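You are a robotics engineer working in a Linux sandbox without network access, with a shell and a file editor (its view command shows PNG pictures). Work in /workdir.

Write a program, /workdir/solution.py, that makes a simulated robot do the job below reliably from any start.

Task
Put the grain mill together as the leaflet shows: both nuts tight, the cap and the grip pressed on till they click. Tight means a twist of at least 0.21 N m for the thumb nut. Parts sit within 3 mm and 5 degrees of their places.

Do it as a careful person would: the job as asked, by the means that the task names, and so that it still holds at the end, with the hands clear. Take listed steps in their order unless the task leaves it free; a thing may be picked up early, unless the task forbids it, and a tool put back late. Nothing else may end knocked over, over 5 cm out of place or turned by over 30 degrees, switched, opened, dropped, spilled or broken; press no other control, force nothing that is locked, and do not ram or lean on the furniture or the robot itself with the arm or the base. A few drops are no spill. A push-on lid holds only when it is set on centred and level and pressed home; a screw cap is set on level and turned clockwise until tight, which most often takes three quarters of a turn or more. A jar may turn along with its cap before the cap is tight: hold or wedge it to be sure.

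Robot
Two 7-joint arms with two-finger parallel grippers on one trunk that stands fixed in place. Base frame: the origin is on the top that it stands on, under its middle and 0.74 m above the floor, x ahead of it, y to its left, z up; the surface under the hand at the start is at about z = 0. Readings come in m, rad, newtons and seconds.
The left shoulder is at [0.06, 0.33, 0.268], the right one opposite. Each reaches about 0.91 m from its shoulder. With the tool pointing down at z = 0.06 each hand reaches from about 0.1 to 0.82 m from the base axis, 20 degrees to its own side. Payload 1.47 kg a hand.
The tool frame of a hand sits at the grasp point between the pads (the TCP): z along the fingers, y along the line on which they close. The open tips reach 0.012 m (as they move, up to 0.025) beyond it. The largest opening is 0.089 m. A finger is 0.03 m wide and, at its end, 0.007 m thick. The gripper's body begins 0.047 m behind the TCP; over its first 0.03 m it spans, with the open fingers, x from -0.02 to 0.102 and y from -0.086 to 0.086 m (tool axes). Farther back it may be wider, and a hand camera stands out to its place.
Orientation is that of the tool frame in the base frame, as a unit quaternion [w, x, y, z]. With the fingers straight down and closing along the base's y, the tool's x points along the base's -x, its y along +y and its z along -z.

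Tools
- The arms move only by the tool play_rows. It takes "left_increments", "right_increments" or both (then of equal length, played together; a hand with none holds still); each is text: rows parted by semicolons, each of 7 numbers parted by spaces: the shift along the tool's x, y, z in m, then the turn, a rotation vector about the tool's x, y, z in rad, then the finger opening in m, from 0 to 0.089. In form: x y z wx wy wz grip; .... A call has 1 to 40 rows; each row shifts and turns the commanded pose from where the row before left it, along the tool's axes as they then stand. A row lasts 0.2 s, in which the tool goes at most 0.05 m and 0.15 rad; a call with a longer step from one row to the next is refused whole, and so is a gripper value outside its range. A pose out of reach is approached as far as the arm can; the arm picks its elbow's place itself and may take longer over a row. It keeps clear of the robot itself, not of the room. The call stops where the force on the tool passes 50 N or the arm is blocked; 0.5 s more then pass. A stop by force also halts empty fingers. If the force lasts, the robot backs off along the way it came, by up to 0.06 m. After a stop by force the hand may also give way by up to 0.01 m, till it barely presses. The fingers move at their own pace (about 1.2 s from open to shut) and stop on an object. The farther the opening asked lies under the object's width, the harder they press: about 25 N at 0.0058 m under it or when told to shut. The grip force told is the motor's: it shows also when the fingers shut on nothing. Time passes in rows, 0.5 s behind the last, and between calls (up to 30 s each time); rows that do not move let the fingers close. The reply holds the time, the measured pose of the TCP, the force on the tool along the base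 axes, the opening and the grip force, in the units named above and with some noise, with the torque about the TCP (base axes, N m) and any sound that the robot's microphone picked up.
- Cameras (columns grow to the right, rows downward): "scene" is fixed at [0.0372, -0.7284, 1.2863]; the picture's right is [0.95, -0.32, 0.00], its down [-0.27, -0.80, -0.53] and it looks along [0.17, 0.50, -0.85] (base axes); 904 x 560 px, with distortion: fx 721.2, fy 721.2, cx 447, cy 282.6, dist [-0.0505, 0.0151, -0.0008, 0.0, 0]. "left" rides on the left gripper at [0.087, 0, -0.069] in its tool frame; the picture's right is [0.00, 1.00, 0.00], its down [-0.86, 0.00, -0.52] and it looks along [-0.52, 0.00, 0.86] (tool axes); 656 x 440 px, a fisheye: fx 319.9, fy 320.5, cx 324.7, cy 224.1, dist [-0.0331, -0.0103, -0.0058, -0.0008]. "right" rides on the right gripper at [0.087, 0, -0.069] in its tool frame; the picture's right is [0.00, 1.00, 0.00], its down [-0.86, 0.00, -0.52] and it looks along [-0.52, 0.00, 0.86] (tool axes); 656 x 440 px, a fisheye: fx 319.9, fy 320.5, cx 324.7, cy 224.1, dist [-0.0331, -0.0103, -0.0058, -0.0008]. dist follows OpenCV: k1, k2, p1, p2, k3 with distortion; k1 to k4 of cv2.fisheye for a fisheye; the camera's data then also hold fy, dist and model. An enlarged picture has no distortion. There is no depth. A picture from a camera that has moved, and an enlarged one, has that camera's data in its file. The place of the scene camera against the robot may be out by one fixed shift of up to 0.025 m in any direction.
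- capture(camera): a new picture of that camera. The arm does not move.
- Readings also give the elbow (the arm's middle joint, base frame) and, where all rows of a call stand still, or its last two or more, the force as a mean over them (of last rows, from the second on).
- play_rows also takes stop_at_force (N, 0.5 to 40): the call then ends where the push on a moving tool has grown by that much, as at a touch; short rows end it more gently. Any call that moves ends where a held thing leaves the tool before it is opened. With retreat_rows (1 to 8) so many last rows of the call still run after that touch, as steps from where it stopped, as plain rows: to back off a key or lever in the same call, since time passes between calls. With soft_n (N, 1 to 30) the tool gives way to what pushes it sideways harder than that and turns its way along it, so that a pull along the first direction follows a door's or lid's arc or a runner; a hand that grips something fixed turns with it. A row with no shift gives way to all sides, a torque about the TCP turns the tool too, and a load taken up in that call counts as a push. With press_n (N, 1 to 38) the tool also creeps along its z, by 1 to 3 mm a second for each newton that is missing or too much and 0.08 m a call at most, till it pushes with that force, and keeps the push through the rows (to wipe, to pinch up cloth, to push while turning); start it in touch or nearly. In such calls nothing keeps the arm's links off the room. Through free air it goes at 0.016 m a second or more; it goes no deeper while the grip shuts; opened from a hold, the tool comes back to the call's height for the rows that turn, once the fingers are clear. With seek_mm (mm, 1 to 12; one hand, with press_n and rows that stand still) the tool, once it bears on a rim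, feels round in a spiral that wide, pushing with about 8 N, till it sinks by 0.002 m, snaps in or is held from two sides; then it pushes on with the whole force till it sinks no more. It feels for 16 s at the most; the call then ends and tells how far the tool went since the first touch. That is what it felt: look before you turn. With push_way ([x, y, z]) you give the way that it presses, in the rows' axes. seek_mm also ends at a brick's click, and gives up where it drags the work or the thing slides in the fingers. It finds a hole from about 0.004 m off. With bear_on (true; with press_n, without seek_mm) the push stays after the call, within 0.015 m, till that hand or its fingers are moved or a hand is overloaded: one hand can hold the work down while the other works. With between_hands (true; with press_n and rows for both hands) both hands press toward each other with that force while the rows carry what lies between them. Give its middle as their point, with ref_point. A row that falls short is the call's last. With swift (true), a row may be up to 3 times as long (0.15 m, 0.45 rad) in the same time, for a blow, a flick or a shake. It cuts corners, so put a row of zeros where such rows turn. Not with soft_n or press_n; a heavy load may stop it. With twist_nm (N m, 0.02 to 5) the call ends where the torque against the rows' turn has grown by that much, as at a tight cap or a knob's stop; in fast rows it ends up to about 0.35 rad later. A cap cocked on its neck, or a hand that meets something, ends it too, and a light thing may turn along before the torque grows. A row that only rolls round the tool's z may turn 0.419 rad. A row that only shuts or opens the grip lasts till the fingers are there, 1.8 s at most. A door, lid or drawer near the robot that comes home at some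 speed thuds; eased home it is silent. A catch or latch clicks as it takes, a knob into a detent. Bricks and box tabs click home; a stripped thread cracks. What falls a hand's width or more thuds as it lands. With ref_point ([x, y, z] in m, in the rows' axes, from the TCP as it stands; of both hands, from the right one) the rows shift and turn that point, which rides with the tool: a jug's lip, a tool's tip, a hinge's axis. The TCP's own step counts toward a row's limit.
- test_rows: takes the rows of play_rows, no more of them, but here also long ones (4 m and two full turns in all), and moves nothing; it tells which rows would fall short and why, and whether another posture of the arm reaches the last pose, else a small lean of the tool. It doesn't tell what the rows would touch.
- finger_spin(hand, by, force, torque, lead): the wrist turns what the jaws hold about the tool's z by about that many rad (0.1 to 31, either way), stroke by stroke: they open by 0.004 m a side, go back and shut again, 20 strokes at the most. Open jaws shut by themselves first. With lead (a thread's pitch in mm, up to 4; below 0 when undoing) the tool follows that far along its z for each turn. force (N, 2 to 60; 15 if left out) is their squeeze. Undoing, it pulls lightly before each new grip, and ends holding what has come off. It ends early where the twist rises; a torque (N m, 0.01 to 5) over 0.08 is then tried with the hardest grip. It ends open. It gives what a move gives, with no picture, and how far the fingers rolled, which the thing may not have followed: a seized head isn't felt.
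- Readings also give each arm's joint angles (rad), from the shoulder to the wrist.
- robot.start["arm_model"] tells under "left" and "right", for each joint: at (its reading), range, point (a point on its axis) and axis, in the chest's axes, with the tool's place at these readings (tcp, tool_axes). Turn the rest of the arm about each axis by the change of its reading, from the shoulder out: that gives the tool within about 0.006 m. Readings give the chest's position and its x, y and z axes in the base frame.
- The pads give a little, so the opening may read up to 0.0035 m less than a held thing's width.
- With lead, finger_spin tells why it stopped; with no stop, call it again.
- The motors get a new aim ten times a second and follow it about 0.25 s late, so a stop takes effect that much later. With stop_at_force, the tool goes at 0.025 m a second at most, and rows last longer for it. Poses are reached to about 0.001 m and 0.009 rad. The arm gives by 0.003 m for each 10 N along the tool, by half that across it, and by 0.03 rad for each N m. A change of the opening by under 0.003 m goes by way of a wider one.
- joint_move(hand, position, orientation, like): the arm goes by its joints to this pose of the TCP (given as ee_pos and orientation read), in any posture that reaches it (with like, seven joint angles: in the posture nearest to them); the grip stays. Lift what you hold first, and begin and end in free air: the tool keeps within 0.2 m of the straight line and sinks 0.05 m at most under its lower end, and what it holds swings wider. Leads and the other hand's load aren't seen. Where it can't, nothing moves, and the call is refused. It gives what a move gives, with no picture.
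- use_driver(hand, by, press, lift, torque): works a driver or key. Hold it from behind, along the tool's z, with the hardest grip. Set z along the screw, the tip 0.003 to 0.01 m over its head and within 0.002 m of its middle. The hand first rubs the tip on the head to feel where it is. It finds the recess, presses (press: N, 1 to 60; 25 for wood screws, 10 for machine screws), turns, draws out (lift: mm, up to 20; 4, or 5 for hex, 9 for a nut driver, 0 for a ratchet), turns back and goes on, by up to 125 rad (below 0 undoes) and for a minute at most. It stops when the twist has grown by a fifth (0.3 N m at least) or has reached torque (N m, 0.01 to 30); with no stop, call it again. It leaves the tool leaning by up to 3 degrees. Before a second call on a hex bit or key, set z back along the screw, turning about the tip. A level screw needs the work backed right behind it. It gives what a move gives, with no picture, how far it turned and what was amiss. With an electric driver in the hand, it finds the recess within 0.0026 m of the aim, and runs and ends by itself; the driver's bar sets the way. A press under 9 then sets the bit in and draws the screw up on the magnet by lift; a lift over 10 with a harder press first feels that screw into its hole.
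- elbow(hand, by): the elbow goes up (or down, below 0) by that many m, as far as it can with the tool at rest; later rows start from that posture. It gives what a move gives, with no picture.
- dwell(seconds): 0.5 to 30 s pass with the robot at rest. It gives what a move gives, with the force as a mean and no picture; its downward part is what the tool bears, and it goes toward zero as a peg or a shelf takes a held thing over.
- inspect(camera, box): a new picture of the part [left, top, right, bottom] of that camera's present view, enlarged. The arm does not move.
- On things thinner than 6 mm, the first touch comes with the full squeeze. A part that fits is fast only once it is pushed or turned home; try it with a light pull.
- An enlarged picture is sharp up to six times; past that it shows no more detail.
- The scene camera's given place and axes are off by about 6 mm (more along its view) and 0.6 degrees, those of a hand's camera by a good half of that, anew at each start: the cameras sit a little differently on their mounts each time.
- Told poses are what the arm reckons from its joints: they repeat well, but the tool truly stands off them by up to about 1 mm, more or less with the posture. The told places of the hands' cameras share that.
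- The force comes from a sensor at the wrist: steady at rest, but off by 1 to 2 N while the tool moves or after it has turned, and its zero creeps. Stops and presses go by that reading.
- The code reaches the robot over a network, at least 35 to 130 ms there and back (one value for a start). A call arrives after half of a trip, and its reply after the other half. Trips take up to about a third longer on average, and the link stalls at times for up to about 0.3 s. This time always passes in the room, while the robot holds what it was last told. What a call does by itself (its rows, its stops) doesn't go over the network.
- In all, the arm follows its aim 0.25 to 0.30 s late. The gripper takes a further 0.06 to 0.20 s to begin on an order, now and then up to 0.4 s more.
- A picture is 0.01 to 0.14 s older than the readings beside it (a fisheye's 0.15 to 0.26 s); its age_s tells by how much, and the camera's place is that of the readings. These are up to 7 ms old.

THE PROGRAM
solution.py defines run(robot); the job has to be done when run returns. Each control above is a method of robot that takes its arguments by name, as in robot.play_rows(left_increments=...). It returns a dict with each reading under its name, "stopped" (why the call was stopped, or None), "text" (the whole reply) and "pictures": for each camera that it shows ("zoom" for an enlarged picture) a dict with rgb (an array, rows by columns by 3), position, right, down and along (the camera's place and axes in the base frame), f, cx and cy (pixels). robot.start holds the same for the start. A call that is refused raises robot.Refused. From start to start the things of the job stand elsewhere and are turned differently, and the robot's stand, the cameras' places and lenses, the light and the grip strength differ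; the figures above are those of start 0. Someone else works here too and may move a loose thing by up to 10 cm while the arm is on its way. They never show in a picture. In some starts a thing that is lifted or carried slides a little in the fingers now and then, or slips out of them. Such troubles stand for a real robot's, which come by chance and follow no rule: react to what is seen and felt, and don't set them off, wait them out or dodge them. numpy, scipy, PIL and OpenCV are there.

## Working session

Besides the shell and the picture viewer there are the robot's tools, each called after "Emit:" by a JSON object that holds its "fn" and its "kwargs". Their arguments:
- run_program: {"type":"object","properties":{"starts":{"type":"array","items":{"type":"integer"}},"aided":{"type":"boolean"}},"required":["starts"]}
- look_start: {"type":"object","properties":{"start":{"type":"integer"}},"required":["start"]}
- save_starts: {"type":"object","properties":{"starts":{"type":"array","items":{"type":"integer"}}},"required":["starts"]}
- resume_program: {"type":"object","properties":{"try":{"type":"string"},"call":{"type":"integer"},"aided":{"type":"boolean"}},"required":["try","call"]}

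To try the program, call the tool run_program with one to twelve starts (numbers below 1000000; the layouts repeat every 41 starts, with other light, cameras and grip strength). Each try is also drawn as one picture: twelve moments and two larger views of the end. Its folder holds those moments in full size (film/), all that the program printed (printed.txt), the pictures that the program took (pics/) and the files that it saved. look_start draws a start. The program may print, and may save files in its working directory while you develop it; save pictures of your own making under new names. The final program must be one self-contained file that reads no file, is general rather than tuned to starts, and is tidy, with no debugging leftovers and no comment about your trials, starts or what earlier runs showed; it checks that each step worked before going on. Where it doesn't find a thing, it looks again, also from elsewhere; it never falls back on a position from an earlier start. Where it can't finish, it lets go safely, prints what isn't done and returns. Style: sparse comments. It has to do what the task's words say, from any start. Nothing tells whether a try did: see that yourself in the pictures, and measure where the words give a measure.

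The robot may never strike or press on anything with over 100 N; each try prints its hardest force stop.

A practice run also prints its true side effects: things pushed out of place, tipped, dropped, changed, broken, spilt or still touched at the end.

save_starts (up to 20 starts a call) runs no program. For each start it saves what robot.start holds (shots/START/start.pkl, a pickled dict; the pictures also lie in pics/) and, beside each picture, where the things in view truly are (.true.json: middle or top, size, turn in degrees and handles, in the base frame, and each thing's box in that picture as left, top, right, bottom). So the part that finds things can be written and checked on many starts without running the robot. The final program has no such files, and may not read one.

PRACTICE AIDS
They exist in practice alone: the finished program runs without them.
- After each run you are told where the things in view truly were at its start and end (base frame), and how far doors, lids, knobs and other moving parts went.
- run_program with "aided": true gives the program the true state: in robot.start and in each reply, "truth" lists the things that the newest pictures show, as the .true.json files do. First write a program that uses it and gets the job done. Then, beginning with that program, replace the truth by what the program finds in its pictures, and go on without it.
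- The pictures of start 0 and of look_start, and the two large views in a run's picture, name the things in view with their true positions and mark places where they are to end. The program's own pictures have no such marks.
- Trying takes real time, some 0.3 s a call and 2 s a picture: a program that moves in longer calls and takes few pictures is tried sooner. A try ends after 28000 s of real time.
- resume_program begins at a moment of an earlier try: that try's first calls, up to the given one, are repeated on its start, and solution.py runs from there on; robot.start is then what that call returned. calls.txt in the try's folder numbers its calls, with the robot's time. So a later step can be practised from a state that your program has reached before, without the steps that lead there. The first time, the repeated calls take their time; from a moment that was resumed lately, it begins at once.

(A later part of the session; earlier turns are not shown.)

```bash
cd /workdir && cat src/a_math.py src/b_shape.py src/c_parts.py
```

```text
"""Puts the grain mill together. Lengths are in mm, angles in degrees, poses are 4 x 4 matrices."""
import contextlib
import functools
import itertools
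import time
from dataclasses import dataclass

import cv2
import numpy as np
from scipy.optimize import least_squares
from scipy.sparse.csgraph import dijkstra
from scipy.spatial import ConvexHull
from scipy.spatial.transform import Rotation

norm = np.linalg.norm
inv = np.linalg.inv


class Trouble(Exception):
    """A step did not work."""


def shift(x=0.0, y=0.0, z=0.0):
    T = np.eye(4)
    T[:3, 3] = x, y, z
    return T


def turn(x=0.0, y=0.0, z=0.0):
    T = np.eye(4)
    T[:3, :3] = cv2.Rodrigues(np.radians([x, y, z]))[0]
    return T


def twist(v):
    return shift(*v[:3]) @ turn(*v[3:])


def rotvec(T):
    return Rotation.from_matrix(T[:3, :3]).as_rotvec(degrees=True)


def apply(T, points):
    return np.asarray(points, float) @ T[:3, :3].T + T[:3, 3]


def heading(T):
    return np.degrees(np.arctan2(T[1, 0], T[0, 0]))


def lean(T):
    return np.degrees(np.arccos(np.clip(T[2, 2], -1, 1)))


def spun(pose, point, yaw):
    return shift(*point) @ turn(z=yaw) @ shift(*-point) @ pose


def wrap(angle, period=360.0):
    return (angle + period / 2) % period - period / 2


def unit(v):
    return v / np.maximum(norm(v, axis=-1, keepdims=True), 1e-12)


# ---------------------------------------------------------------- shapes

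def ring(r, z, x=0.0, y=0.0, n=16):
    a = (np.arange(n) + 0.5) * 2 * np.pi / n
    return np.c_[x + r * np.cos(a), y + r * np.sin(a), np.full(n, z)]


def corners(xs, ys, zs):
    return np.array(list(itertools.product(xs, ys, zs)), float)


class Shape:
    """The edges by which a thing is seen, and the convex solids that it fills."""

    def __init__(self):
        self.points, self.tangents = np.zeros((0, 3)), np.zeros((0, 3))
        self.flanks = np.zeros((0, 5))
        self.solids, self.facets, self.hull = [], [], np.zeros((0, 3))

    def edge(self, points, tangents):
        self.points = np.vstack([self.points, points])
        self.tangents = np.vstack([self.tangents, unit(np.broadcast_to(tangents, points.shape))])
        return self

    def line(self, a, b, n=8):
        a, b = np.array(a, float), np.array(b, float)
        return self.edge(a + np.linspace(0.12, 0.88, n)[:, None] * (b - a), b - a)

    def circle(self, r, z, x=0.0, y=0.0, n=32):
        return self.edge(ring(r, z, x, y, n), np.cross([0, 0, 1], ring(1, 0, n=n)))

    def frame(self, xs, ys, z, n=8):
        for x, y in zip(xs, ys):
            self.line((x, ys[0], z), (x, ys[1], z), n).line((xs[0], y, z), (xs[1], y, z), n)
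        return self

    def solid(self, points):
        convex = ConvexHull(points)
        self.solids.append(np.unique(convex.equations.round(5), axis=0))
        self.facets.extend(points[convex.simplices])
        self.hull = np.vstack([self.hull, points])
        self.low, self.high = self.hull.min(0), self.hull.max(0)
        self.middle = (self.low + self.high) / 2
        self.radius = norm(self.hull - self.middle, axis=1).max()
        return self

    def box(self, xs, ys, zs, n=0):
        for x, y in itertools.product(xs, ys):
            self.line((x, y, zs[0]), (x, y, zs[1]), n)
        return self.solid(corners(xs, ys, zs))

    def drum(self, r, z0, z1, x=0.0, y=0.0, n=6, top=None):
        top = r if top is None else top
        rows = [(x, y, z0 + k * (z1 - z0), r + k * (top - r), (top - r) / (z1 - z0))
                for k in np.linspace(0.1, 0.9, n)]
        self.flanks = np.vstack([self.flanks, *rows])
        return self.solid(np.vstack([ring(r, z0, x, y), ring(top, z1, x, y)]))

    def outline(self, eye):
        """Edge points and tangents, with the round flanks' outlines as seen from eye."""
        x, y, z, r, slope = self.flanks.T
        far = np.hypot(eye[0] - x, eye[1] - y)
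        cosine = (r + slope * (eye[2] - z)) / np.maximum(far, 1e-6)
        seen = abs(cosine) < 0.9
        points, tangents = [self.points], [self.tangents]
        for side in (1, -1):
            a = np.arctan2(eye[1] - y, eye[0] - x) + side * np.arccos(cosine.clip(-1, 1))
            points.append(np.c_[x + r * np.cos(a), y + r * np.sin(a), z])
            tangents.append(unit(np.c_[slope * np.cos(a), slope * np.sin(a), np.ones(len(a))]))
        return np.vstack(points), np.vstack(tangents), np.r_[np.ones(len(self.points), bool), seen, seen]

    def hides(self, eye, points, slack=0.25):
        hidden, rays = np.zeros(len(points), bool), eye - points - 15 * unit(eye - points)
        for planes in self.solids:
            start = points @ planes[:, :3].T + planes[:, 3] + slack
            rate = rays @ planes[:, :3].T
            at = -start / np.where(abs(rate) < 1e-9, 1e-9, rate)
            hidden |= np.where(rate < 0, at, 0).max(1) < np.where(rate >= 0, at, 1).min(1)
        return hidden

    def distance(self, points):
        return np.min([(points @ p[:, :3].T + p[:, 3]).max(1) for p in self.solids], axis=0)

    def cloud(self):
        """Points all over the surface."""
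        points = []
        for facet in self.facets:
            n = int(norm(facet - np.roll(facet, 1, 0), axis=1).max() / 4) + 1
            i, j = np.triu_indices(n + 1)
            points.append(np.c_[i, j - i, n - j] / n @ facet)
        points = np.vstack(points)
        return np.vstack([self.hull, points[np.unique((points / 6).round(), axis=0, return_index=True)[1]]])


# ---------------------------------------------------------------- the gripper

DOWN = np.diag([-1.0, 1.0, -1.0, 1.0])
MOUNT = shift(87, 0, -69) @ turn(y=-31.13) @ turn(z=90)
OPEN = 89.0


def hand_at(point, yaw=0.0, tilt=0.0):
    """Fingers down, the camera toward -x at yaw 0; tilt leans the hand to the camera's side."""
    return shift(*point) @ turn(z=yaw) @ DOWN @ turn(y=-tilt)


def tip_reach(opening):
    return np.sqrt(55 ** 2 - (opening / 2 - 9.5) ** 2) - 30.4


@functools.lru_cache(None)
def gripper(opening):
    """The gripper's solids in the tool frame."""
    pad, tip = opening / 2, tip_reach(opening)
    knuckle = np.interp(opening, [0, 30, 89], [56, 67, 87])
    back = np.interp(opening, [0, 30, 89], [-36, -43, -67])
    cube = shift(92, 0, -83.5) @ turn(y=-31)
    blocks = [np.vstack([corners((-20, 30), (-50, 50), (-47,)), corners((-38, 38), (-44, 44), (-150,))]),
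              corners((-58, -25), (-18, 18), (-122, -82)),
              apply(cube, corners((-13, 13), (-13, 13), (-13, 13))),
              apply(cube, corners((-70, -13), (-6, 6), (-9, 3)))]
    for mirror in np.array([(1, 1, 1), (1, -1, 1)]):
        blocks += [corners((-15.5, 15.5), (pad, pad + 7), (tip - 38, tip)) * mirror,
                   corners((-9, 9), (pad + 7, pad + 14), (tip - 40, tip - 10)) * mirror,
                   np.vstack([corners((-14, 14), (pad + 2, pad + 20), (tip - 39,)),
                              corners((-11, 11), (knuckle - 52, knuckle), (back + 4,))]) * mirror,
                   corners((-8, 8), (45, knuckle), (back - 20, back + 4)) * mirror]
    shape = Shape()
    for block in blocks:
        shape.solid(block)
    return shape


def clasp(width, tip, yaw=0.0, tilt=0.0, x=0.0, y=0.0, inset=9.0):
    """Tool pose for gripping round the upright line at x, y, the fingers' lowest corner at height tip."""
    hand = hand_at((x, y, tip), yaw, tilt) @ shift(-15 * np.sign(tilt), 0, -tip_reach(width))
    return shift(*apply(turn(z=yaw), (-inset * np.sign(tilt), 0, 0))) @ hand


@dataclass(eq=False)
class Grasp:
    pose: np.ndarray
    width: float
    cost: float = 0.0
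    rest: np.ndarray = None  # how the part lies once it is set down, if not in the usual way

    @property
    def opening(self):
        return min(OPEN, round(self.width + 12))


# ---------------------------------------------------------------- the parts
# The mill's frame lies on the table under the spindle: x along the rods, y away from the drawer.

UPRIGHT = np.eye(4)
SIDE, OVER = (0, 90), (0, 180)


@dataclass(eq=False)
class Part:
    name: str
    shape: Shape
    face: float               # height of the face by which it is searched for
    colour: str
    probes: np.ndarray        # points that show that colour
    period: float = 0.0       # turn after which it looks the same; 0 if round
    grasps: list = ()         # with which it can be fitted
    holds: list = ()          # further ones, good for moving it to a better spot
    seat: np.ndarray = None   # its place in the mill's frame
    gates: tuple = (0,)       # heights over the seat at which it meets a step of its mate, highest first
    rests: tuple = (UPRIGHT,)  # how it can lie on the table, the usual way first
    waists: tuple = ()        # where to grip it once it has fallen over, if not round its middle
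    mark: tuple = None        # a further colour and its points, where only that tells its two ends apart
    pose: np.ndarray = None   # None while it is missing
    last: np.ndarray = None   # where it lay before it went missing
    strayed: bool = False     # it has gone missing, so it may lie in any way and on anything
    fitted: bool = False

    @property
    def turns(self):
        return [turn(z=a) for a in np.arange(0, 360, self.period or 15)]

    def alike(self, pose):
        """The poses in which it looks and lies the same."""
        return [pose @ t for t in self.turns if (pose @ t)[2, :3] @ pose[2, :3] > 0.97]

    def nearest(self, pose, other):
        """Of the poses that look like pose, the one that is turned least against other."""
        return max((pose @ t for t in self.turns), key=lambda p: np.trace(other[:3, :3].T @ p[:3, :3]))

    def lose(self):
        self.last = self.last if self.pose is None else self.pose
        self.pose, self.fitted, self.strayed = None, False, True

    def bottom(self, pose):
        return apply(pose, self.shape.hull)[:, 2].min()

    def lying(self, x, y, yaw=0.0, rest=None):
        pose = shift(x, y) @ turn(z=yaw) @ (self.rests[0] if rest is None else rest)
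        return shift(z=-self.bottom(pose)) @ pose

    def focus(self, pose):
        """The point over its middle at the height of the outline that shows from above."""
        x, y, z = self.shape.cloud.mean(0) * (self.period == 360, self.period == 360, 1)
        return apply(pose, (x, y, self.face if upright(pose) else z if lean(pose) < 135 else 0))

    def spins(self, pose, arc):
        """The pose in all headings, so close together that the rim moves by arc from one to the next."""
        pivot, period = self.focus(pose), self.period if abs(pose[2, 2]) > 0.9 else 360
        reach = norm((apply(pose, self.shape.hull) - pivot)[:, :2], axis=1).max()
        count = int(np.radians(period) * reach / arc) + 1
        return [spun(pose, pivot, yaw) for yaw in np.linspace(0, period, count, endpoint=False)]

    def girth_grasps(self, waist, axle, toward, floors, cost, rest):
        """The grasp that closes along axle, if it fits. floors: (up, gap) that the fingers keep over the table."""
        hand = shift(*waist)
        hand[:3, :3] = np.c_[np.cross(axle, toward), axle, toward]
        for up, gap in floors:
            tips = apply(hand, corners(both(15.5), (0,), (10,))) @ up
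            hand = shift(*up * max(0, (self.shape.hull @ up).min() + gap - tips.min())) @ hand
        x, y, z = apply(inv(hand), self.shape.cloud).T
        across = y[(abs(x) < 15.5) & (abs(y) < 50) & (z < 10)]
        width = np.ptp(across) if len(across) else 0
        if not 5 < width < OPEN - 6:
            return []
        grasp = Grasp(hand @ shift(0, across.min() + width / 2, 10 - tip_reach(width)), width, cost, rest)
        return [grasp] * bool(gripper(grasp.opening).distance(apply(inv(grasp.pose), self.shape.cloud)).min() > 1)

    def turnings(self, pose):
        """Grasps by which it is tipped a quarter turn toward upright."""
        up, grasps = pose[2, :3], []
        rests = [rest for rest in self.rests if 40 < lean(pose) - lean(rest) < 140]
        for rest, waist, side in itertools.product(rests, self.waists or [self.shape.middle], both(1)):
            axle = unit(np.cross(up, rest[2, :3].round()))
            floors = [(up, 1.5), (rest[2, :3], min(1.5, self.shape.high[2] - 19))]
            for angle in (36, 45, 54):
                grasps += self.girth_grasps(waist, side * axle, -apply(turn(*axle * angle), up), floors, 0, rest)
        return grasps

    def shiftings(self, pose):
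        """Grasps by which it is moved as it lies."""
        up, grasps, rest = pose[2, :3], [], shift(*-self.focus(pose)) @ pose
        axles = [side * unit(axle) for axle in np.cross(up, np.eye(3)) if norm(axle) > 0.7 for side in both(1)]
        for axle, waist in itertools.product(axles[:4 if up[2] > -0.7 else 1], self.waists or [self.shape.middle]):
            for angle, back in itertools.product((1, -1, 20, -20, 40, -40, 56, -56), (0, 10)):
                point = waist + back * np.sign(angle) * np.cross(axle, up)
                toward = -apply(turn(*axle * angle), up)
                grasps += self.girth_grasps(point, axle, toward, [(up, 1.5)], 14 + back / 5, rest)
        return grasps


def upright(pose):
    return lean(pose) < 40


def fallen(shape, *tips):
    return [turn(*tip) @ shift(*-shape.middle) for tip in tips]


def both(value):
    return -value, value


def sheet(xs, ys, z, n=6):
    return corners(np.linspace(*xs, n), np.linspace(*ys, n), (z,))


def leaning(width, tip, tilts, yaws=(0,), cost=0.0, **where):
    return [Grasp(clasp(width, tip, yaw, tilt, **where), width, cost + abs(tilt) / 10)
            for yaw in yaws for tilt in tilts]


def side_holds(width, tip, top, yaws=(0,)):
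    """Grasps for a part that lies close to something; its sides are upright from tip to top."""
    holds = leaning(width, tip, [0], yaws)
    for tilt, (share, cost) in itertools.product((-20, 20, -40, 40, -58), ((0.3, 0), (0.65, 2))):
        inset = min(32 * share, share * (top - tip) / np.tan(np.radians(abs(tilt))))
        holds += leaning(width, tip, [tilt], yaws, cost, inset=inset)
    return holds


RODS = both(72)
DECK = 62


def make_mill():
    s = Shape().frame(both(94.8), both(65), DECK - 0.3, 16).box(both(95), both(65), (0, DECK - 0.3))
    s.circle(8.15, DECK).box(both(95), (-100, -65), (0, 8)).line((-42, -65, 48), (42, -65, 48))
    for side in both(1):
        s.drum(3.9, DECK, 187, 72 * side, n=12).circle(3.1, 188, 72 * side, n=16)
        s.circle(3.15, DECK, 22 * side, -23.4, 12)
        s.box(both(11), sorted((26.5 * side, 30 * side)), (DECK, DECK + 5))
        s.box(sorted((95 * side, 117 * side)), both(11), (0, 4))
        s.line((42 * side, -65, 8), (42 * side, -65, 48), 5)
    return Part('mill', s, DECK, 'wood', sheet(both(88), both(58), DECK, 8), 360)


def make_rack():
    s = Shape().frame(both(119.2), both(84.5), 8, 16).box(both(119.2), both(84.5), (0, 8))
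    s.frame((27.4, 42.5), (-70.8, -48), 26, 3).box((27, 43), (-71, -48), (8, 26))
    s.drum(3, 8, 24, -40.5, -59.3, n=0).drum(11, 8, 34, -85, n=0)
    for x in both(45):
        s.box((x - 5, x + 5), (41, 79), (8, 20))
    return Part('rack', s, 8, 'wood', sheet(both(110), (-76, 30), 8, 8), 360,
                mark=('green', sheet(both(60), (54, 66), 31, 4)))


def make_drawer():
    s = Shape().frame(both(40), both(57.7), 36.3, 12).frame(both(35.7), both(53.1), 36.3, 10)
    s.frame(both(40), both(57.6), 0).box(both(40), both(57.6), (0, 36.3))
    s.frame(both(3.9), (-83.6, -57.7), 33.6, 4).box(both(3.9), (-83.6, -57), (13, 33.6))
    grasps = []
    for width, x, cost in ((80.5, 0, 0), (4.5, -37.8, 2), (4.5, 37.8, 2)):
        grasps += leaning(width, 12, (0, -25, 25), both(90), cost, x=x, y=-15, inset=14)
        grasps += leaning(width, 16, (-45, 42), both(90), cost, x=x, y=-15, inset=6)
    return Part('meal drawer', s, 36.3, 'wood', sheet(both(34), both(52), 34), 360, grasps, (),
                shift(0, -2.7, 8), mark=('red', sheet(both(1.5), (-80, -63), 32, 3)))


def make_bush():
    s = Shape().circle(10.55, 24).circle(6.27, 24, n=24).circle(5.3, 23, n=24).circle(7.9, 0, n=24)
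    s.drum(10.95, 12, 23).drum(7.92, 0, 12).circle(5.3, 0, n=24).circle(10.95, 12, n=24)
    return Part('bearing bush', s, 24, 'brass', np.vstack([ring(9, 22), ring(9, 14)]), 0,
                [Grasp(clasp(22, 13.5), 22)], side_holds(22, 8, 23), shift(z=50), (12,),
                (UPRIGHT, *fallen(s, SIDE, OVER)))


def make_bed():
    rim = ring(28.95, 18, n=48)
    curved = rim[abs(rim[:, 1]) < 25]
    s = Shape()
    for z in (0, 18):
        s.circle(11.6, z).edge(curved - (0, 0, z), np.cross([0, 0, 1], curved))
        for y in both(26):
            s.line((-13, y, z), (13, y, z))
    for a, y in itertools.product(range(0, 360, 30), both(0.67)):
        s.line(*apply(turn(z=a) @ shift(18.66, 2.08, 18) @ turn(z=22), [(-5, y, 0), (5, y, 0)]), 2)
    rim[:, 1] = rim[:, 1].clip(-26, 26)
    s.solid(np.vstack([rim, rim - (0, 0, 18)]))
    yaws = range(45, 136, 15)
    grasps = [Grasp(clasp(58, 3, yaw), 58) for yaw in yaws]
    return Part('bed stone', s, 18, 'grey', ring(20, 18), 180, grasps,
                side_holds(58, 2, 16, yaws) + side_holds(52, 2, 16), shift(z=DECK), (12, 5),
                (UPRIGHT, *fallen(s, (90, 0), OVER)))


def make_spindle():
    s = Shape().circle(2.25, 159, n=12).drum(3, 150, 158).box(both(3.5), both(3.5), (121, 147), 8)
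    s.drum(5, 74, 119, n=10).box(both(5), both(5), (31, 70), 10)
    s.circle(9.35, 30.4).circle(9.45, 24).drum(9.5, 24, 30.4, n=2).drum(5, 1, 24).circle(5, 1, n=24)
    s.frame(both(5), both(5), 30.5, 4)
    grasps = leaning(7, 122.5, (0, -20, 20), inset=10)
    return Part('spindle', s, 140, '', ring(2, 140), 90, grasps, (), shift(z=50), (24,),
                (UPRIGHT, *fallen(s, (0, 93))), [(0, 0, 62), (0, 0, 95)])


def make_runner():
    s = Shape().frame(both(5.28), both(5.28), 20, 6).circle(28.3, 20).circle(28.7, 0).drum(28.95, 0, 19)
    s.circle(29, 7).circle(29, 13)
    for x, y in ((17, 0), (0, 17), (-17, 0), (0, -17)):
        s.circle(3.45, 20, x, y, 8)
    yaws = range(0, 90, 10)
    grasps = [Grasp(clasp(58, 1.5, yaw, 35), 58) for yaw in yaws]
    return Part('runner stone', s, 20, 'wood', np.vstack([ring(24, 20), ring(11, 20)]), 90, grasps,
                side_holds(58, 2, 18, range(0, 90, 15)), shift(z=80.5), (128, 118, 90, 43))


def make_worm():
    s = Shape().frame(both(5.25), both(5.25), 22).circle(10.95, 22).circle(11.4, 0).drum(11.9, 0, 21)
    yaws = range(0, 90, 10)
    grasps = [Grasp(clasp(23, 1.5, yaw, 33), 23) for yaw in yaws]
    return Part('feed worm', s, 22, 'red', np.vstack([ring(9, 21), ring(9, 10)]), 90, grasps,
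                side_holds(23, 3, 21, range(0, 90, 15)), shift(z=100.5), (108, 98, 70, 23),
                (UPRIGHT, *fallen(s, SIDE)))


def make_case():
    s = Shape().circle(32.85, 54).circle(37.9, 54).circle(38, 0).drum(37.9, 0, 54)
    for side in both(1):
        s.circle(4.65, 8, 72 * side, n=12).line((86 * side, -12, 8), (86 * side, 12, 8), 4)
        s.box(sorted((36 * side, 86 * side)), both(12), (0, 8))
        for y, z in itertools.product(both(12), (0, 8)):
            s.line((36 * side, y, z), (86 * side, y, z), 6)
    grasps = [Grasp(clasp(76, 18, 90, 35, inset=13), 76)]
    probes = np.vstack([ring(35.5, 53), sheet((42, 64), both(7), 7, 3), sheet((-64, -42), both(7), 7, 3)])
    return Part('stone case', s, 54, 'green', probes, 180, grasps,
                side_holds(76, 22, 50, range(0, 180, 15)), shift(z=DECK), (126,))


def make_hopper():
    s = Shape().circle(51.45, 46, n=48).circle(56, 46, n=48).circle(32.5, 0)
    s.drum(37.7, 8, 46, top=55.9, n=10).drum(32.5, 0, 8, n=2)
    wall = shift(51.3, 0, 46) @ turn(y=25.5)
    grasps = [Grasp(wall @ clasp(9, -24, yaw), 9) for yaw in both(90)]
    return Part('grain hopper', s, 46, 'wood', np.vstack([ring(52, 43), ring(40, 32)]), 0, grasps, (),
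                shift(z=108), (101, 8))


def make_pillar(x):
    s = Shape().circle(8.6, 90, n=24).circle(5.63, 90, n=16).circle(4.4, 88.7, n=16).circle(8.8, 0, n=24)
    s.drum(9, 0, 88.7, n=14)
    grasps = [Grasp(clasp(18, 68) @ shift(aside), 18) for aside in both(4)]
    grasps += leaning(18, 64, both(20), inset=8)
    return Part('pillar', s, 90, '', ring(7, 90), 0, grasps, (), shift(x, 0, 70), (118,),
                (UPRIGHT, *fallen(s, SIDE)))


def make_bridge():
    s = Shape().frame(both(85.8), both(11.9), 12, 10).circle(5.63, 12, n=16).box(both(86), both(12), (0, 12))
    for x, y in zip(RODS, both(11.9)):
        s.circle(4.55, 12, x, n=16).line((-86, y, 12), (86, y, 12), 14).line((-86, y, 0), (86, y, 0), 14)
    grasps = [Grasp(clasp(24, tip, yaw), 24, tip + 2) for yaw in (0, 180) for tip in (-2, 1.5)]
    return Part('bridge bar', s, 12, 'green', sheet(both(80), both(8), 11), 180, grasps, (),
                shift(z=160), (49, 39, 28, 11))


def make_nut(x):
    s = Shape().circle(13.4, 15).circle(5.06, 15, n=20).circle(4.35, 14.1, n=20).circle(14, 0)
    s.drum(14.1, 0, 14.1)
    return Part('thumb nut', s, 15, 'brass', np.vstack([ring(11, 14), ring(12, 5)]), 0,
                [Grasp(clasp(28, 2), 28)], side_holds(28, 1.5, 14), shift(x, 0, 172), (16, 8),
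                (UPRIGHT, *fallen(s, SIDE)))


def make_crank():
    s = Shape().frame(both(3.75), both(3.75), 26, 5).circle(10.75, 26).circle(10.6, 0).drum(11, 0, 25.4)
    s.drum(4, 26, 43, 75).circle(3.15, 43.7, 75, n=12).box((0, 85.4), both(7.8), (18.5, 25.5))
    s.line((85.4, -7, 25.5), (85.4, 7, 25.5), 5)
    for y, z in itertools.product(both(7.8), (18.5, 25.5)):
        s.line((8, y, z), (85, y, z), 12)
    grasps = [Grasp(clasp(22, 8, yaw), 22) for yaw in (0, 180)]
    grasps += [Grasp(clasp(15.6, 15, yaw, x=28), 15.6, 1.5) for yaw in (0, 180)]
    holds = leaning(15.6, 12, (-20, 20, -40, 36, -58), (0, 180), x=32, inset=4)
    holds += leaning(8, 27.5, (0, -22, 22, -42), range(0, 360, 20), 4, x=75, inset=5)
    probes = np.vstack([sheet((12, 66), both(4), 25), ring(8, 25, n=8)])
    return Part('crank', s, 26, 'red', probes, 360, grasps, holds, shift(z=172), (37, 27),
                (turn(y=14), *(turn(y=2.2) @ turn(x=a) for a in both(90))), [(32, 0, 22), (75, 0, 43), (75, 0, 46)])


def make_cap():
    s = Shape().circle(10.8, 14.7, n=48).circle(11, 9.8).circle(10.7, 0).circle(3.2, 0).drum(10.95, 0, 14.7)
    return Part('spindle cap', s, 14.7, 'black', ring(8, 12), 0, [Grasp(clasp(22, 2), 22)],
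                side_holds(22, 1.5, 14.7), shift(z=200), (9,), (UPRIGHT, *fallen(s, SIDE, OVER)))


def make_grip():
    s = Shape().circle(11, 0).circle(5, 0, n=16).drum(11, 0, 17).drum(11, 17, 34, top=14.4).drum(14.4, 34, 41, top=13.8, n=3)
    s.drum(13.8, 41, 46.5, top=11, n=2).drum(11, 46.5, 49, top=4.5, n=2).circle(14.4, 34).circle(13.7, 41.5)
    return Part('crank grip', s, 38, 'wood', np.vstack([ring(10, 38), ring(4, 38, n=4)]), 0,
                [Grasp(clasp(28.5, 18), 28.5)], side_holds(28.5, 14, 34), shift(75, 0, 198), (18,),
                (UPRIGHT, *fallen(s, (0, 84.3))))
```

```bash
cd /workdir && cat src/d_vision.py src/e_kin.py src/f_arm.py
```

```text
# ---------------------------------------------------------------- vision

def ramp(values, low, high):
    return np.clip((values - low) / (high - low), 0, 1)


def colour_cast(rgb):
    """The camera's tint, taken from the grey table and walls."""
    log = np.log(rgb[:300:2, 80:-80:2].reshape(-1, 3) + 16.0)
    log -= log.mean(1, keepdims=True)
    cast = np.median(log, axis=0)
    for share in (70, 55, 40):
        away = norm(log - cast, axis=1)
        cast = np.median(log[away <= np.percentile(away, share)], axis=0)
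    return cast


class View:
    """A hand camera's picture, with the pose of the hand that took it."""

    def __init__(self, picture, arm):
        self.arm, self.tool, self.fingers = arm, arm.pose.copy(), gripper(round(arm.width))
        self.lens = picture
        self.load = [(arm.load.shape, arm.pose @ arm.hold)] if arm.load else []
        self.size = np.array(picture['rgb'].shape[1::-1])
        self.log = cv2.GaussianBlur(np.log(picture['rgb'].astype(np.float32) + 16), (0, 0), 0.8)
        self.grain = max(0.012, 1.5 * float(np.median(norm(self.log[2::4, ::4] - self.log[:-2:4, ::4], axis=2))))

    @property
    def camera(self):
        return self.tool @ self.arm.mount

    def pixels(self, points):
        return project(self.lens, apply(inv(self.camera), points))

    def edges(self, shape, pose, blockers=()):
        """The edge points and tangents of shape that this picture can show, in the shape's frame."""
        eye = self.camera[:3, 3]
        points, tangents, seen = shape.outline(apply(inv(pose), eye))
        world = apply(pose, points)
        uv = self.pixels(world)
        seen = seen & ((uv > 4) & (uv < self.size - 5)).all(1)
        load = [held for held in self.load if held[0] is not shape]
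        for solid, place in ((shape, pose), (self.fingers, self.tool), *load, *blockers):
            back = inv(place)
            seen &= ~solid.hides(apply(back, eye), apply(back, world), 0.25 if solid is not self.fingers else -0.3)
        return points[seen], tangents[seen]

    def steps(self, uv, normals, reach):
        """Offsets (px) and strengths of the changes of colour across each edge point."""
        along = np.arange(-reach - 2, reach + 3)
        grid = uv[:, None] + along[:, None] * normals[:, None]
        side = normals[:, None, ::-1] * (1, -1)
        profile = np.mean([sample(self.log, grid + k * side) for k in (-3, -1.5, 0, 1.5, 3)], axis=0)
        slope = norm(profile[:, 2:] - profile[:, :-2], axis=2) / 2
        a, b, c = slope[:, :-2], slope[:, 1:-1], slope[:, 2:]
        peak = (b >= a) & (b > c)
        offsets = along[2:-2] + peak * 0.5 * (a - c) / np.minimum(a - 2 * b + c, -1e-9)
        return offsets, peak * b * b / (b * b + self.grain ** 2)

    def tint(self, colour, log):
        """How much each pixel has the named colour, 0 to 1."""
        red, green, blue = np.moveaxis(log - self.arm.cast, -1, 0)
        a, b = red - green, green - blue
        if colour == 'wood':
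            return ramp(a, 0.06, 0.12) * ramp(b, 0.06, 0.12) * ramp(b - 2.2 * a, 0.2, 0.05)
        if colour == 'brass':
            return ramp(b - 1.5 * a, 0.03, 0.15) * ramp(a, -0.12, -0.04) * ramp(b, 0.08, 0.2)
        if colour == 'red':
            return ramp(a - 2 * abs(b), 0.1, 0.25)
        if colour == 'green':
            return ramp(-a, 0.08, 0.16)
        neutral = ramp(np.hypot(a, b), 0.25, 0.15)
        if colour == 'black':
            return neutral * ramp(np.median(self.log[::8, ::8, 1]) - green, 0.05, 0.4)
        return neutral if colour == 'grey' else np.ones_like(a)

    def colour_match(self, colour, points):
        points = points[~self.fingers.hides(self.arm.mount[:3, 3], apply(inv(self.tool), points))]
        return float(self.tint(colour, sample(self.log, self.pixels(points)[None])).mean()) if len(points) else 0.5


def project(lens, points):
    across = np.maximum(norm(points[..., :2], axis=-1, keepdims=True), 1e-9)
    angle = np.arctan2(across, points[..., 2:])
    if lens.get('model') == 'fisheye':
        bent = angle * np.polyval([*lens['dist'][::-1], 1], np.minimum(angle, 1.1) ** 2)
    else:
        bent = np.tan(np.minimum(angle, 1.5))
    return points[..., :2] * (bent / across) * (lens['f'], lens.get('fy', lens['f'])) + (lens['cx'], lens['cy'])


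def sample(image, uv):
    return cv2.remap(image, uv.astype(np.float32), None, cv2.INTER_LINEAR, borderMode=cv2.BORDER_REPLICATE)


def search(view, part, poses, reach, cell, count=3):
    """Slides each of the poses over the table by up to reach; gives the best (score, pose) pairs."""
    eye, centre = view.camera[:3, 3], part.focus(poses[0])
    wide, radius = reach > 60, norm((apply(poses[0], part.shape.hull) - centre)[:, :2], axis=1).max()
    margin = int(1.3 * radius / cell) + 4 + (0 if wide else int(20 / cell))
    span = np.arange(-margin - int(reach / cell), margin + int(reach / cell) + 1) * cell
    plane = centre + np.stack(np.broadcast_arrays(span[None], span[:, None], 0), -1)
    coarse = cell * view.lens['f'] / norm(centre - eye)
    patch = sample(cv2.GaussianBlur(view.log, (0, 0), max(0.3, 0.35 * coarse)), view.pixels(plane))
    gy, gx = np.gradient(patch, axis=(0, 1))
    energy = (gx * gx + gy * gy).sum(2) + 0.06 ** 2
    field = np.dstack([(gx * gx - gy * gy).sum(2) / energy, 2 * (gx * gy).sum(2) / energy,
                       view.tint(part.colour, patch)]).astype(np.float32)

    def flatten(points):
        flat = points if wide else eye + (points - eye) * (centre[2] - eye[2]) / (points[:, 2:] - eye[2])
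        return (flat - centre)[:, :2] / cell + margin

    best, which = -9.0, 0
    for index, pose in enumerate(poses):
        if wide and not upright(pose):
            above = apply(inv(pose), centre + (0, 0, 1000))
            points, tangents, seen = part.shape.outline(above)
            seen &= ~part.shape.hides(above, points)
            points, tangents, probes = points[seen], tangents[seen], part.probes
        elif wide:
            level = abs(part.shape.points[:, 2] - part.face) < 4.5
            points, tangents = part.shape.points[level], part.shape.tangents[level]
            probes = part.probes[abs(part.probes[:, 2] - part.face) < 15]
        else:
            (points, tangents), probes = view.edges(part.shape, pose), part.probes
        at = flatten(apply(pose, points))
        tx, ty = unit(flatten(apply(pose, points + 0.1 * tangents)) - at).T
        kernel = np.zeros((2 * margin + 1, 2 * margin + 1, 3), np.float32)
        for where, values in ((at, np.c_[ty * ty - tx * tx, -2 * tx * ty, 0 * tx]),
                              (flatten(apply(pose, probes)), np.tile((0, 0, 1), (len(probes), 1)))):
            inside = (abs(where - margin) < margin).all(1)
            u, v = where[inside].round().astype(int).T
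            np.add.at(kernel, (v, u), values[inside] * 0.5 / max(8, len(u)))
        score = cv2.matchTemplate(field, kernel, cv2.TM_CCORR)
        best, which = np.maximum(best, score), np.where(score > best, index, which)
    found = []
    for _ in range(count):
        v, u = np.unravel_index(best.argmax(), best.shape)
        found.append((float(best[v, u]), shift(span[u + margin], span[v + margin]) @ poses[which[v, u]]))
        cv2.circle(best, (int(u), int(v)), int((20 if wide else 3) / cell) + 1, -9.0, -1)
    return found


def contrast(views, bright, dark, offsets):
    """The offset at which the bright points stand out most against the dark ones, with its score."""
    score = 0
    for view in views:
        a, b = (sample(view.log, view.pixels(offsets[:, None] + p)) - view.arm.cast for p in (bright, dark))
        score = score + np.tanh(4 * (a.min(2) - b.min(2))).mean(1) / len(views)
    return score.max(), offsets[score.argmax()]


def adjust(sights, model, spread, widths):
    """Least squares on edges. sights: (view, points, tangents); model(values) gives each sight's pose in
    its camera; spread: how far each value is expected to stray from 0; widths: search widths in mm.
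    Gives the values and, for each sight, the share of its edges that were met."""
    values, spread = np.zeros(len(spread)), np.asarray(spread, float)
    free = np.flatnonzero(spread)
    for width in widths:
        poses = model(values)
        nudged = [model(values + 0.01 * np.eye(len(values))[i]) for i in free]
        H, g, shares = np.diag(spread[free] ** -2.0), -values[free] / spread[free] ** 2, []
        for k, (view, points, tangents) in enumerate(sights):
            local = apply(poses[k], points)
            uv = project(view.lens, local)
            normals = unit(project(view.lens, apply(poses[k], points + 0.1 * tangents)) - uv)[:, ::-1] * (1, -1)
            scale = view.lens['f'] / np.median(local[:, 2])
            sigma = max(width * scale, 1.0)
            offsets, strengths = view.steps(uv, normals, int(2.5 * sigma) + 1)
            weights = strengths * np.exp(-0.5 * (offsets / sigma) ** 2)
            error, weight = offsets[np.arange(len(uv)), weights.argmax(1)], weights.max(1)
            J = np.array([((project(view.lens, apply(n[k], points)) - uv) * normals).sum(1) / 0.01 for n in nudged])
            trust = weight / max(sigma, 0.3 * scale) ** 2
            H, g = H + (J * trust) @ J.T, g + (J * trust) @ error
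            shares.append(float(weight.mean()))
        values[free] += np.linalg.solve(H, g)
    return values, shares


def narrowing(width):
    return np.r_[np.geomspace(width, 0.2, 8), 0.2, 0.2]


def fit(views, shape, pose, spread, width=1.5, pivot=None, blockers=()):
    """Moves pose till the shape's edges meet the pictures'. spread counts in the frame pivot."""
    pivot = shift(*pose[:3, 3]) if pivot is None else pivot
    sights = [(view, *view.edges(shape, pose, blockers)) for view in views]
    sights = [sight for sight in sights if len(sight[1]) >= 10]
    if not sights:
        return 0.0, pose
    before, after = [inv(sight[0].camera) @ pivot for sight in sights], inv(pivot) @ pose
    values, shares = adjust(sights, lambda v: [b @ twist(v) @ after for b in before], spread, narrowing(width))
    return float(np.mean(shares)), pivot @ twist(values) @ after


def best_of(results):
    return max(results, key=lambda result: result[0])


# ---------------------------------------------------------------- kinematics

class Chain:
    """An arm's joints. All methods work on batches."""

    def __init__(self, start, side):
        model = start['arm_model'][side]
        chest = shift(*np.multiply(start['chest position'], 1000))
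        self.at = np.array(model['at'])
        self.low, self.high = np.array(model['range']).T
        self.axes = unit(np.array(model['axis']))
        self.points = apply(chest, np.multiply(model['point'], 1000))
        self.tool = chest @ shift(*np.multiply(model['tcp'], 1000))
        self.tool[:3, :3] = np.transpose(model['tool_axes'])
        self.skews = np.array([np.cross(np.eye(3), a) for a in self.axes])
        self.shoulder = self.points[0]

    def links(self, q):
        d = (np.atleast_2d(q) - self.at)[:, :, None, None]
        steps = np.tile(np.eye(4), (len(d), 7, 1, 1))
        steps[..., :3, :3] += np.sin(d) * self.skews + (1 - np.cos(d)) * (self.skews @ self.skews)
        steps[..., :3, 3] = self.points - (steps[..., :3, :3] @ self.points[:, :, None])[..., 0]
        for i in range(1, 7):
            steps[:, i] = steps[:, i - 1] @ steps[:, i]
        return steps

    def forward(self, q):
        """The tool's pose, and each joint's point and axis."""
        links = self.links(q)
        points = (links[..., :3, :3] @ self.points[:, :, None])[..., 0] + links[..., :3, 3]
        return links[:, 6] @ self.tool, points, (links[..., :3, :3] @ self.axes[:, :, None])[..., 0]

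    def solve(self, poses, q, rounds=25, keep_swivel=True):
        """Joint angles near q for the poses, and how far (rad) they are from a limit; -1 if out of reach."""
        q = np.array(q, float)
        for _ in range(rounds):
            tool, points, axes = self.forward(q)
            spin = Rotation.from_matrix(poses[:, :3, :3] @ tool[:, :3, :3].transpose(0, 2, 1)).as_rotvec()
            error = np.c_[(poses[:, :3, 3] - tool[:, :3, 3]) / 300, spin]
            J = np.concatenate([np.cross(axes, tool[:, None, :3, 3] - points) / 300, axes], 2)
            J[:, 2] *= not keep_swivel
            step = (J @ np.linalg.solve(J.transpose(0, 2, 1) @ J + 1e-3 * np.eye(6), error[..., None]))[..., 0]
            q += step / np.maximum(1, abs(step).max(1, keepdims=True) / 0.4)
            q[:, 3] = q[:, 3].clip(0.5, 3.4)
        q[:, ::2] = wrap(q[:, ::2], 2 * np.pi)
        room = np.minimum(np.minimum(q - self.low, self.high - q).min(1), q[:, 3] - 0.6)
        return q, np.where(abs(error).max(1) < 2e-3, room, -1)

    def postures(self, poses, swivel):
        """Elbow-up solutions with the third joint set to swivel."""
        sign = np.sign(self.axes[0, 2])
        wrist = poses[:, :3, 3] - 247 * poses[:, :3, 2] - self.shoulder
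        bearing = np.arctan2(wrist[:, 1], wrist[:, 0])
        q = np.tile([0, -0.1, 0, 2.1, 0, 1.1, 0], (len(poses), 1))
        q[:, 0], q[:, 2] = sign * bearing - swivel, swivel
        q[:, 6] = sign * (bearing - np.arctan2(poses[:, 1, 1], poses[:, 0, 1]) - np.pi / 2)
        return self.solve(poses, q)


# ---------------------------------------------------------------- the arms

class Lost(Trouble):
    """A part is not where it was thought to be."""


# link, centre in the zero posture (from the right shoulder) and radius of the balls that fill an arm
LINK_BALLS = np.array([
    (0, 0, 0, 0, 56), (1, 0, 72, 0, 56), (1, 0, 72, 80, 55), (1, 0, 20, 150, 55), (2, 0, -10, 215, 54),
    (2, 10, -50, 265, 54), (2, 52, -72, 293, 52), (3, 52, 0, 293, 52), (3, 10, -72, 340, 50),
    (3, -25, -55, 390, 48), (3, -25, 0, 395, 50), (3, -25, 0, 465, 48), (4, -25, -30, 530, 38),
    (4, -25, -58, 580, 36), (4, -25, -52, 635, 46), (5, -25, 10, 635, 50), (5, -101, 0, 625, 48),
    (5, -101, 0, 690, 45), (5, -101, 0, 725, 42)], float)
HAND_BALLS = np.array([(0, -45, -50, 45), (0, 45, -50, 45), (88, 0, -84, 24)], float)
BALL_RADII = np.r_[LINK_BALLS[:, 4], HAND_BALLS[:, 3]]


class Arm:
    """One arm: its readings, its camera and its plain moves."""

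    def __init__(self, robot, side):
        self.robot, self.side, self.sign = robot, side, 1 if side == 'left' else -1
        self.chain = Chain(robot.start, side)
        self.load, self.grasp, self.hold, self.clamp, self.heard = None, None, None, None, ''
        self.read(robot.start)
        self.aim, self.grip, self.trail = self.pose.copy(), OPEN, []
        self.mount, self.base = MOUNT.copy(), None
        self.lens = robot.start['pictures'][side]
        self.cast = colour_cast(self.lens['rgb'])
        self.ball_links = np.r_[LINK_BALLS[:, 0].astype(int), 6, 6, 6]
        zero = self.chain.links(np.zeros(7))[0]
        centres = [apply(inv(zero[link]), self.chain.shoulder + centre * (1, -self.sign, 1))
                   for link, centre in zip(self.ball_links, LINK_BALLS[:, 1:4])]
        self.ball_centres = np.vstack([centres, apply(self.chain.tool, HAND_BALLS[:, :3])])

    def balls(self, q):
        links = self.chain.links(q)[:, self.ball_links]
        return (links[..., :3, :3] @ self.ball_centres[:, :, None])[..., 0] + links[..., :3, 3]

    def read(self, reply):
        self.reply = reply
        self.pose = shift(*np.multiply(reply[self.side + '_ee_pos'], 1000))
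        self.pose[:3, :3] = Rotation.from_quat(np.roll(reply[self.side + '_orientation'], -1)).as_matrix()
        self.q = np.array(reply[self.side + '_joint angles'])
        self.width = 1000 * reply[self.side + '_grip_width']
        self.force = np.array(reply[self.side + '_contact_force'])
        self.torque = reply[self.side + '_ft_torque'][2]
        self.heard += str(reply.get('heard', ''))

    def capture(self):
        time.sleep(0.2)
        return View(self.robot.capture(camera=self.side)['pictures'][self.side], self)

    def zoom(self, point, radius):
        local = apply(inv(self.pose @ self.mount), point)
        size = np.array(self.lens['rgb'].shape[1::-1])
        half = np.clip(self.lens['f'] * np.arctan2(radius, norm(local)), 40, size[0] / 2)
        half = np.minimum(half, size / 2)
        centre = project(self.lens, local).clip(half, size - half)
        time.sleep(0.2)
        box = [int(v) for v in (*(centre - half), *(centre + half))]
        return View(self.robot.inspect(camera=self.side, box=box)['pictures']['zoom'], self)

    def arrive(self, aim):
        """Notes where a call has left the hand, and whether it still has its load."""
        miss, give = self.pose[:3, 3] - aim[:3, 3], 0.8 + 0.3 * norm(self.force)
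        self.aim = shift(*miss - miss.clip(-give, give)) @ aim if norm(miss) < 5 else self.pose.copy()
        if self.load:
            self.load.pose = self.pose @ self.hold
            if abs(self.width - self.clamp) > 3 or 'left the tool' in str(self.reply['stopped']):
                self.load.pose = None
                self.load.lose()
                self.load = None
                raise Lost('it slipped out of the fingers')

    def rows(self, poses):
        steps = [inv(a) @ b for a, b in zip([self.aim, *poses], poses)]
        rows = [(*step[:3, 3] / 1000, *np.radians(rotvec(step)), self.grip / 1000) for step in steps]
        return {self.side + '_increments': ';'.join(' '.join(f'{value:.6f}' for value in row) for row in rows)}

    def line(self, goals, step):
        poses = [self.aim]
        for goal, length in zip(goals, np.broadcast_to(step, len(goals))):
            poses += between(poses[-1], goal, length)
        return poses[1:]

    def reaches(self, *goals):
        return 'fall short' not in self.robot.test_rows(**self.rows(self.line(goals, 30)[:40]))['text']

    def play(self, poses, **options):
        """Plays one row to each pose. False if a touch that was waited for ended the call."""
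        self.trail.append(self.aim)
        self.read(self.robot.play_rows(**self.rows(poses), **options))
        stopped = self.reply['stopped']
        if 'press_n' in options or stopped and 'twist_nm' in options:
            self.arrive(self.pose.copy())
        elif stopped:
            self.arrive(min([self.aim, *self.line(poses, 0.2)], key=lambda pose: norm(pose - self.pose)))
        else:
            self.arrive(poses[-1])
        short = 'out of reach' in self.reply['text'] and norm(self.pose - poses[-1]) > 5
        if short or (stopped and not options):
            raise Trouble(f'the {self.side} arm was held up')
        return not stopped

    def move(self, *goals, step=35.0, **options):
        return self.follow(self.line(goals, step), **options)

    def follow(self, poses, **options):
        first = (len(poses) - 1) % 40 + 1
        return all(self.play(poses[max(0, end - 40):end], **options) for end in range(first, len(poses) + 1, 40))

    def retreat(self):
        """Goes back up the way it came down."""
        for pose in self.trail[::-1]:
            if pose[2, 3] > self.aim[2, 3] - 2 and norm(pose[:3, 3] - self.aim[:3, 3]) > 5:
                self.move(pose, step=12 if self.load else 25)
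        self.trail = []

        self.grip = float(np.clip(opening, 0, OPEN))
        self.play([self.aim])

    def press(self, force, poses=None, **options):
        """Pushes straight down while it goes through the poses."""
        self.play(poses or [self.aim] * 4, press_n=force, push_way=(-self.aim[2, :3]).tolist(), **options)

    def roll(self, angle, step=22.0, pitch=0.0, **options):
        angles = np.linspace(0, angle, max(1, int(np.ceil(abs(angle) / step))) + 1)[1:]
        return self.play([self.aim @ shift(z=pitch * a / 360) @ turn(z=a) for a in angles], **options)

    def swing(self, pose, q):
        quaternion = np.roll(Rotation.from_matrix(pose[:3, :3]).as_quat(), 1)
        try:
            self.read(self.robot.joint_move(hand=self.side, position=(pose[:3, 3] / 1000).tolist(),
                                            orientation=quaternion.tolist(), like=q.tolist()))
        except self.robot.Refused:
            return False
        self.trail = []
        self.arrive(self.pose.copy() if self.reply['stopped'] else pose)
        if self.reply['stopped']:
            raise Trouble(f'the {self.side} arm was held up')
        return True


def between(start, goal, step):
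    """Poses along the straight way, at most step and 8 degrees apart."""
    way, spin = goal[:3, 3] - start[:3, 3], rotvec(inv(start) @ goal)
    n = int(max(1, np.ceil(norm(way) / step), np.ceil(norm(spin) / 8)))
    return [shift(*way * k) @ start @ turn(*spin * k) for k in np.arange(1, n + 1) / n]
```

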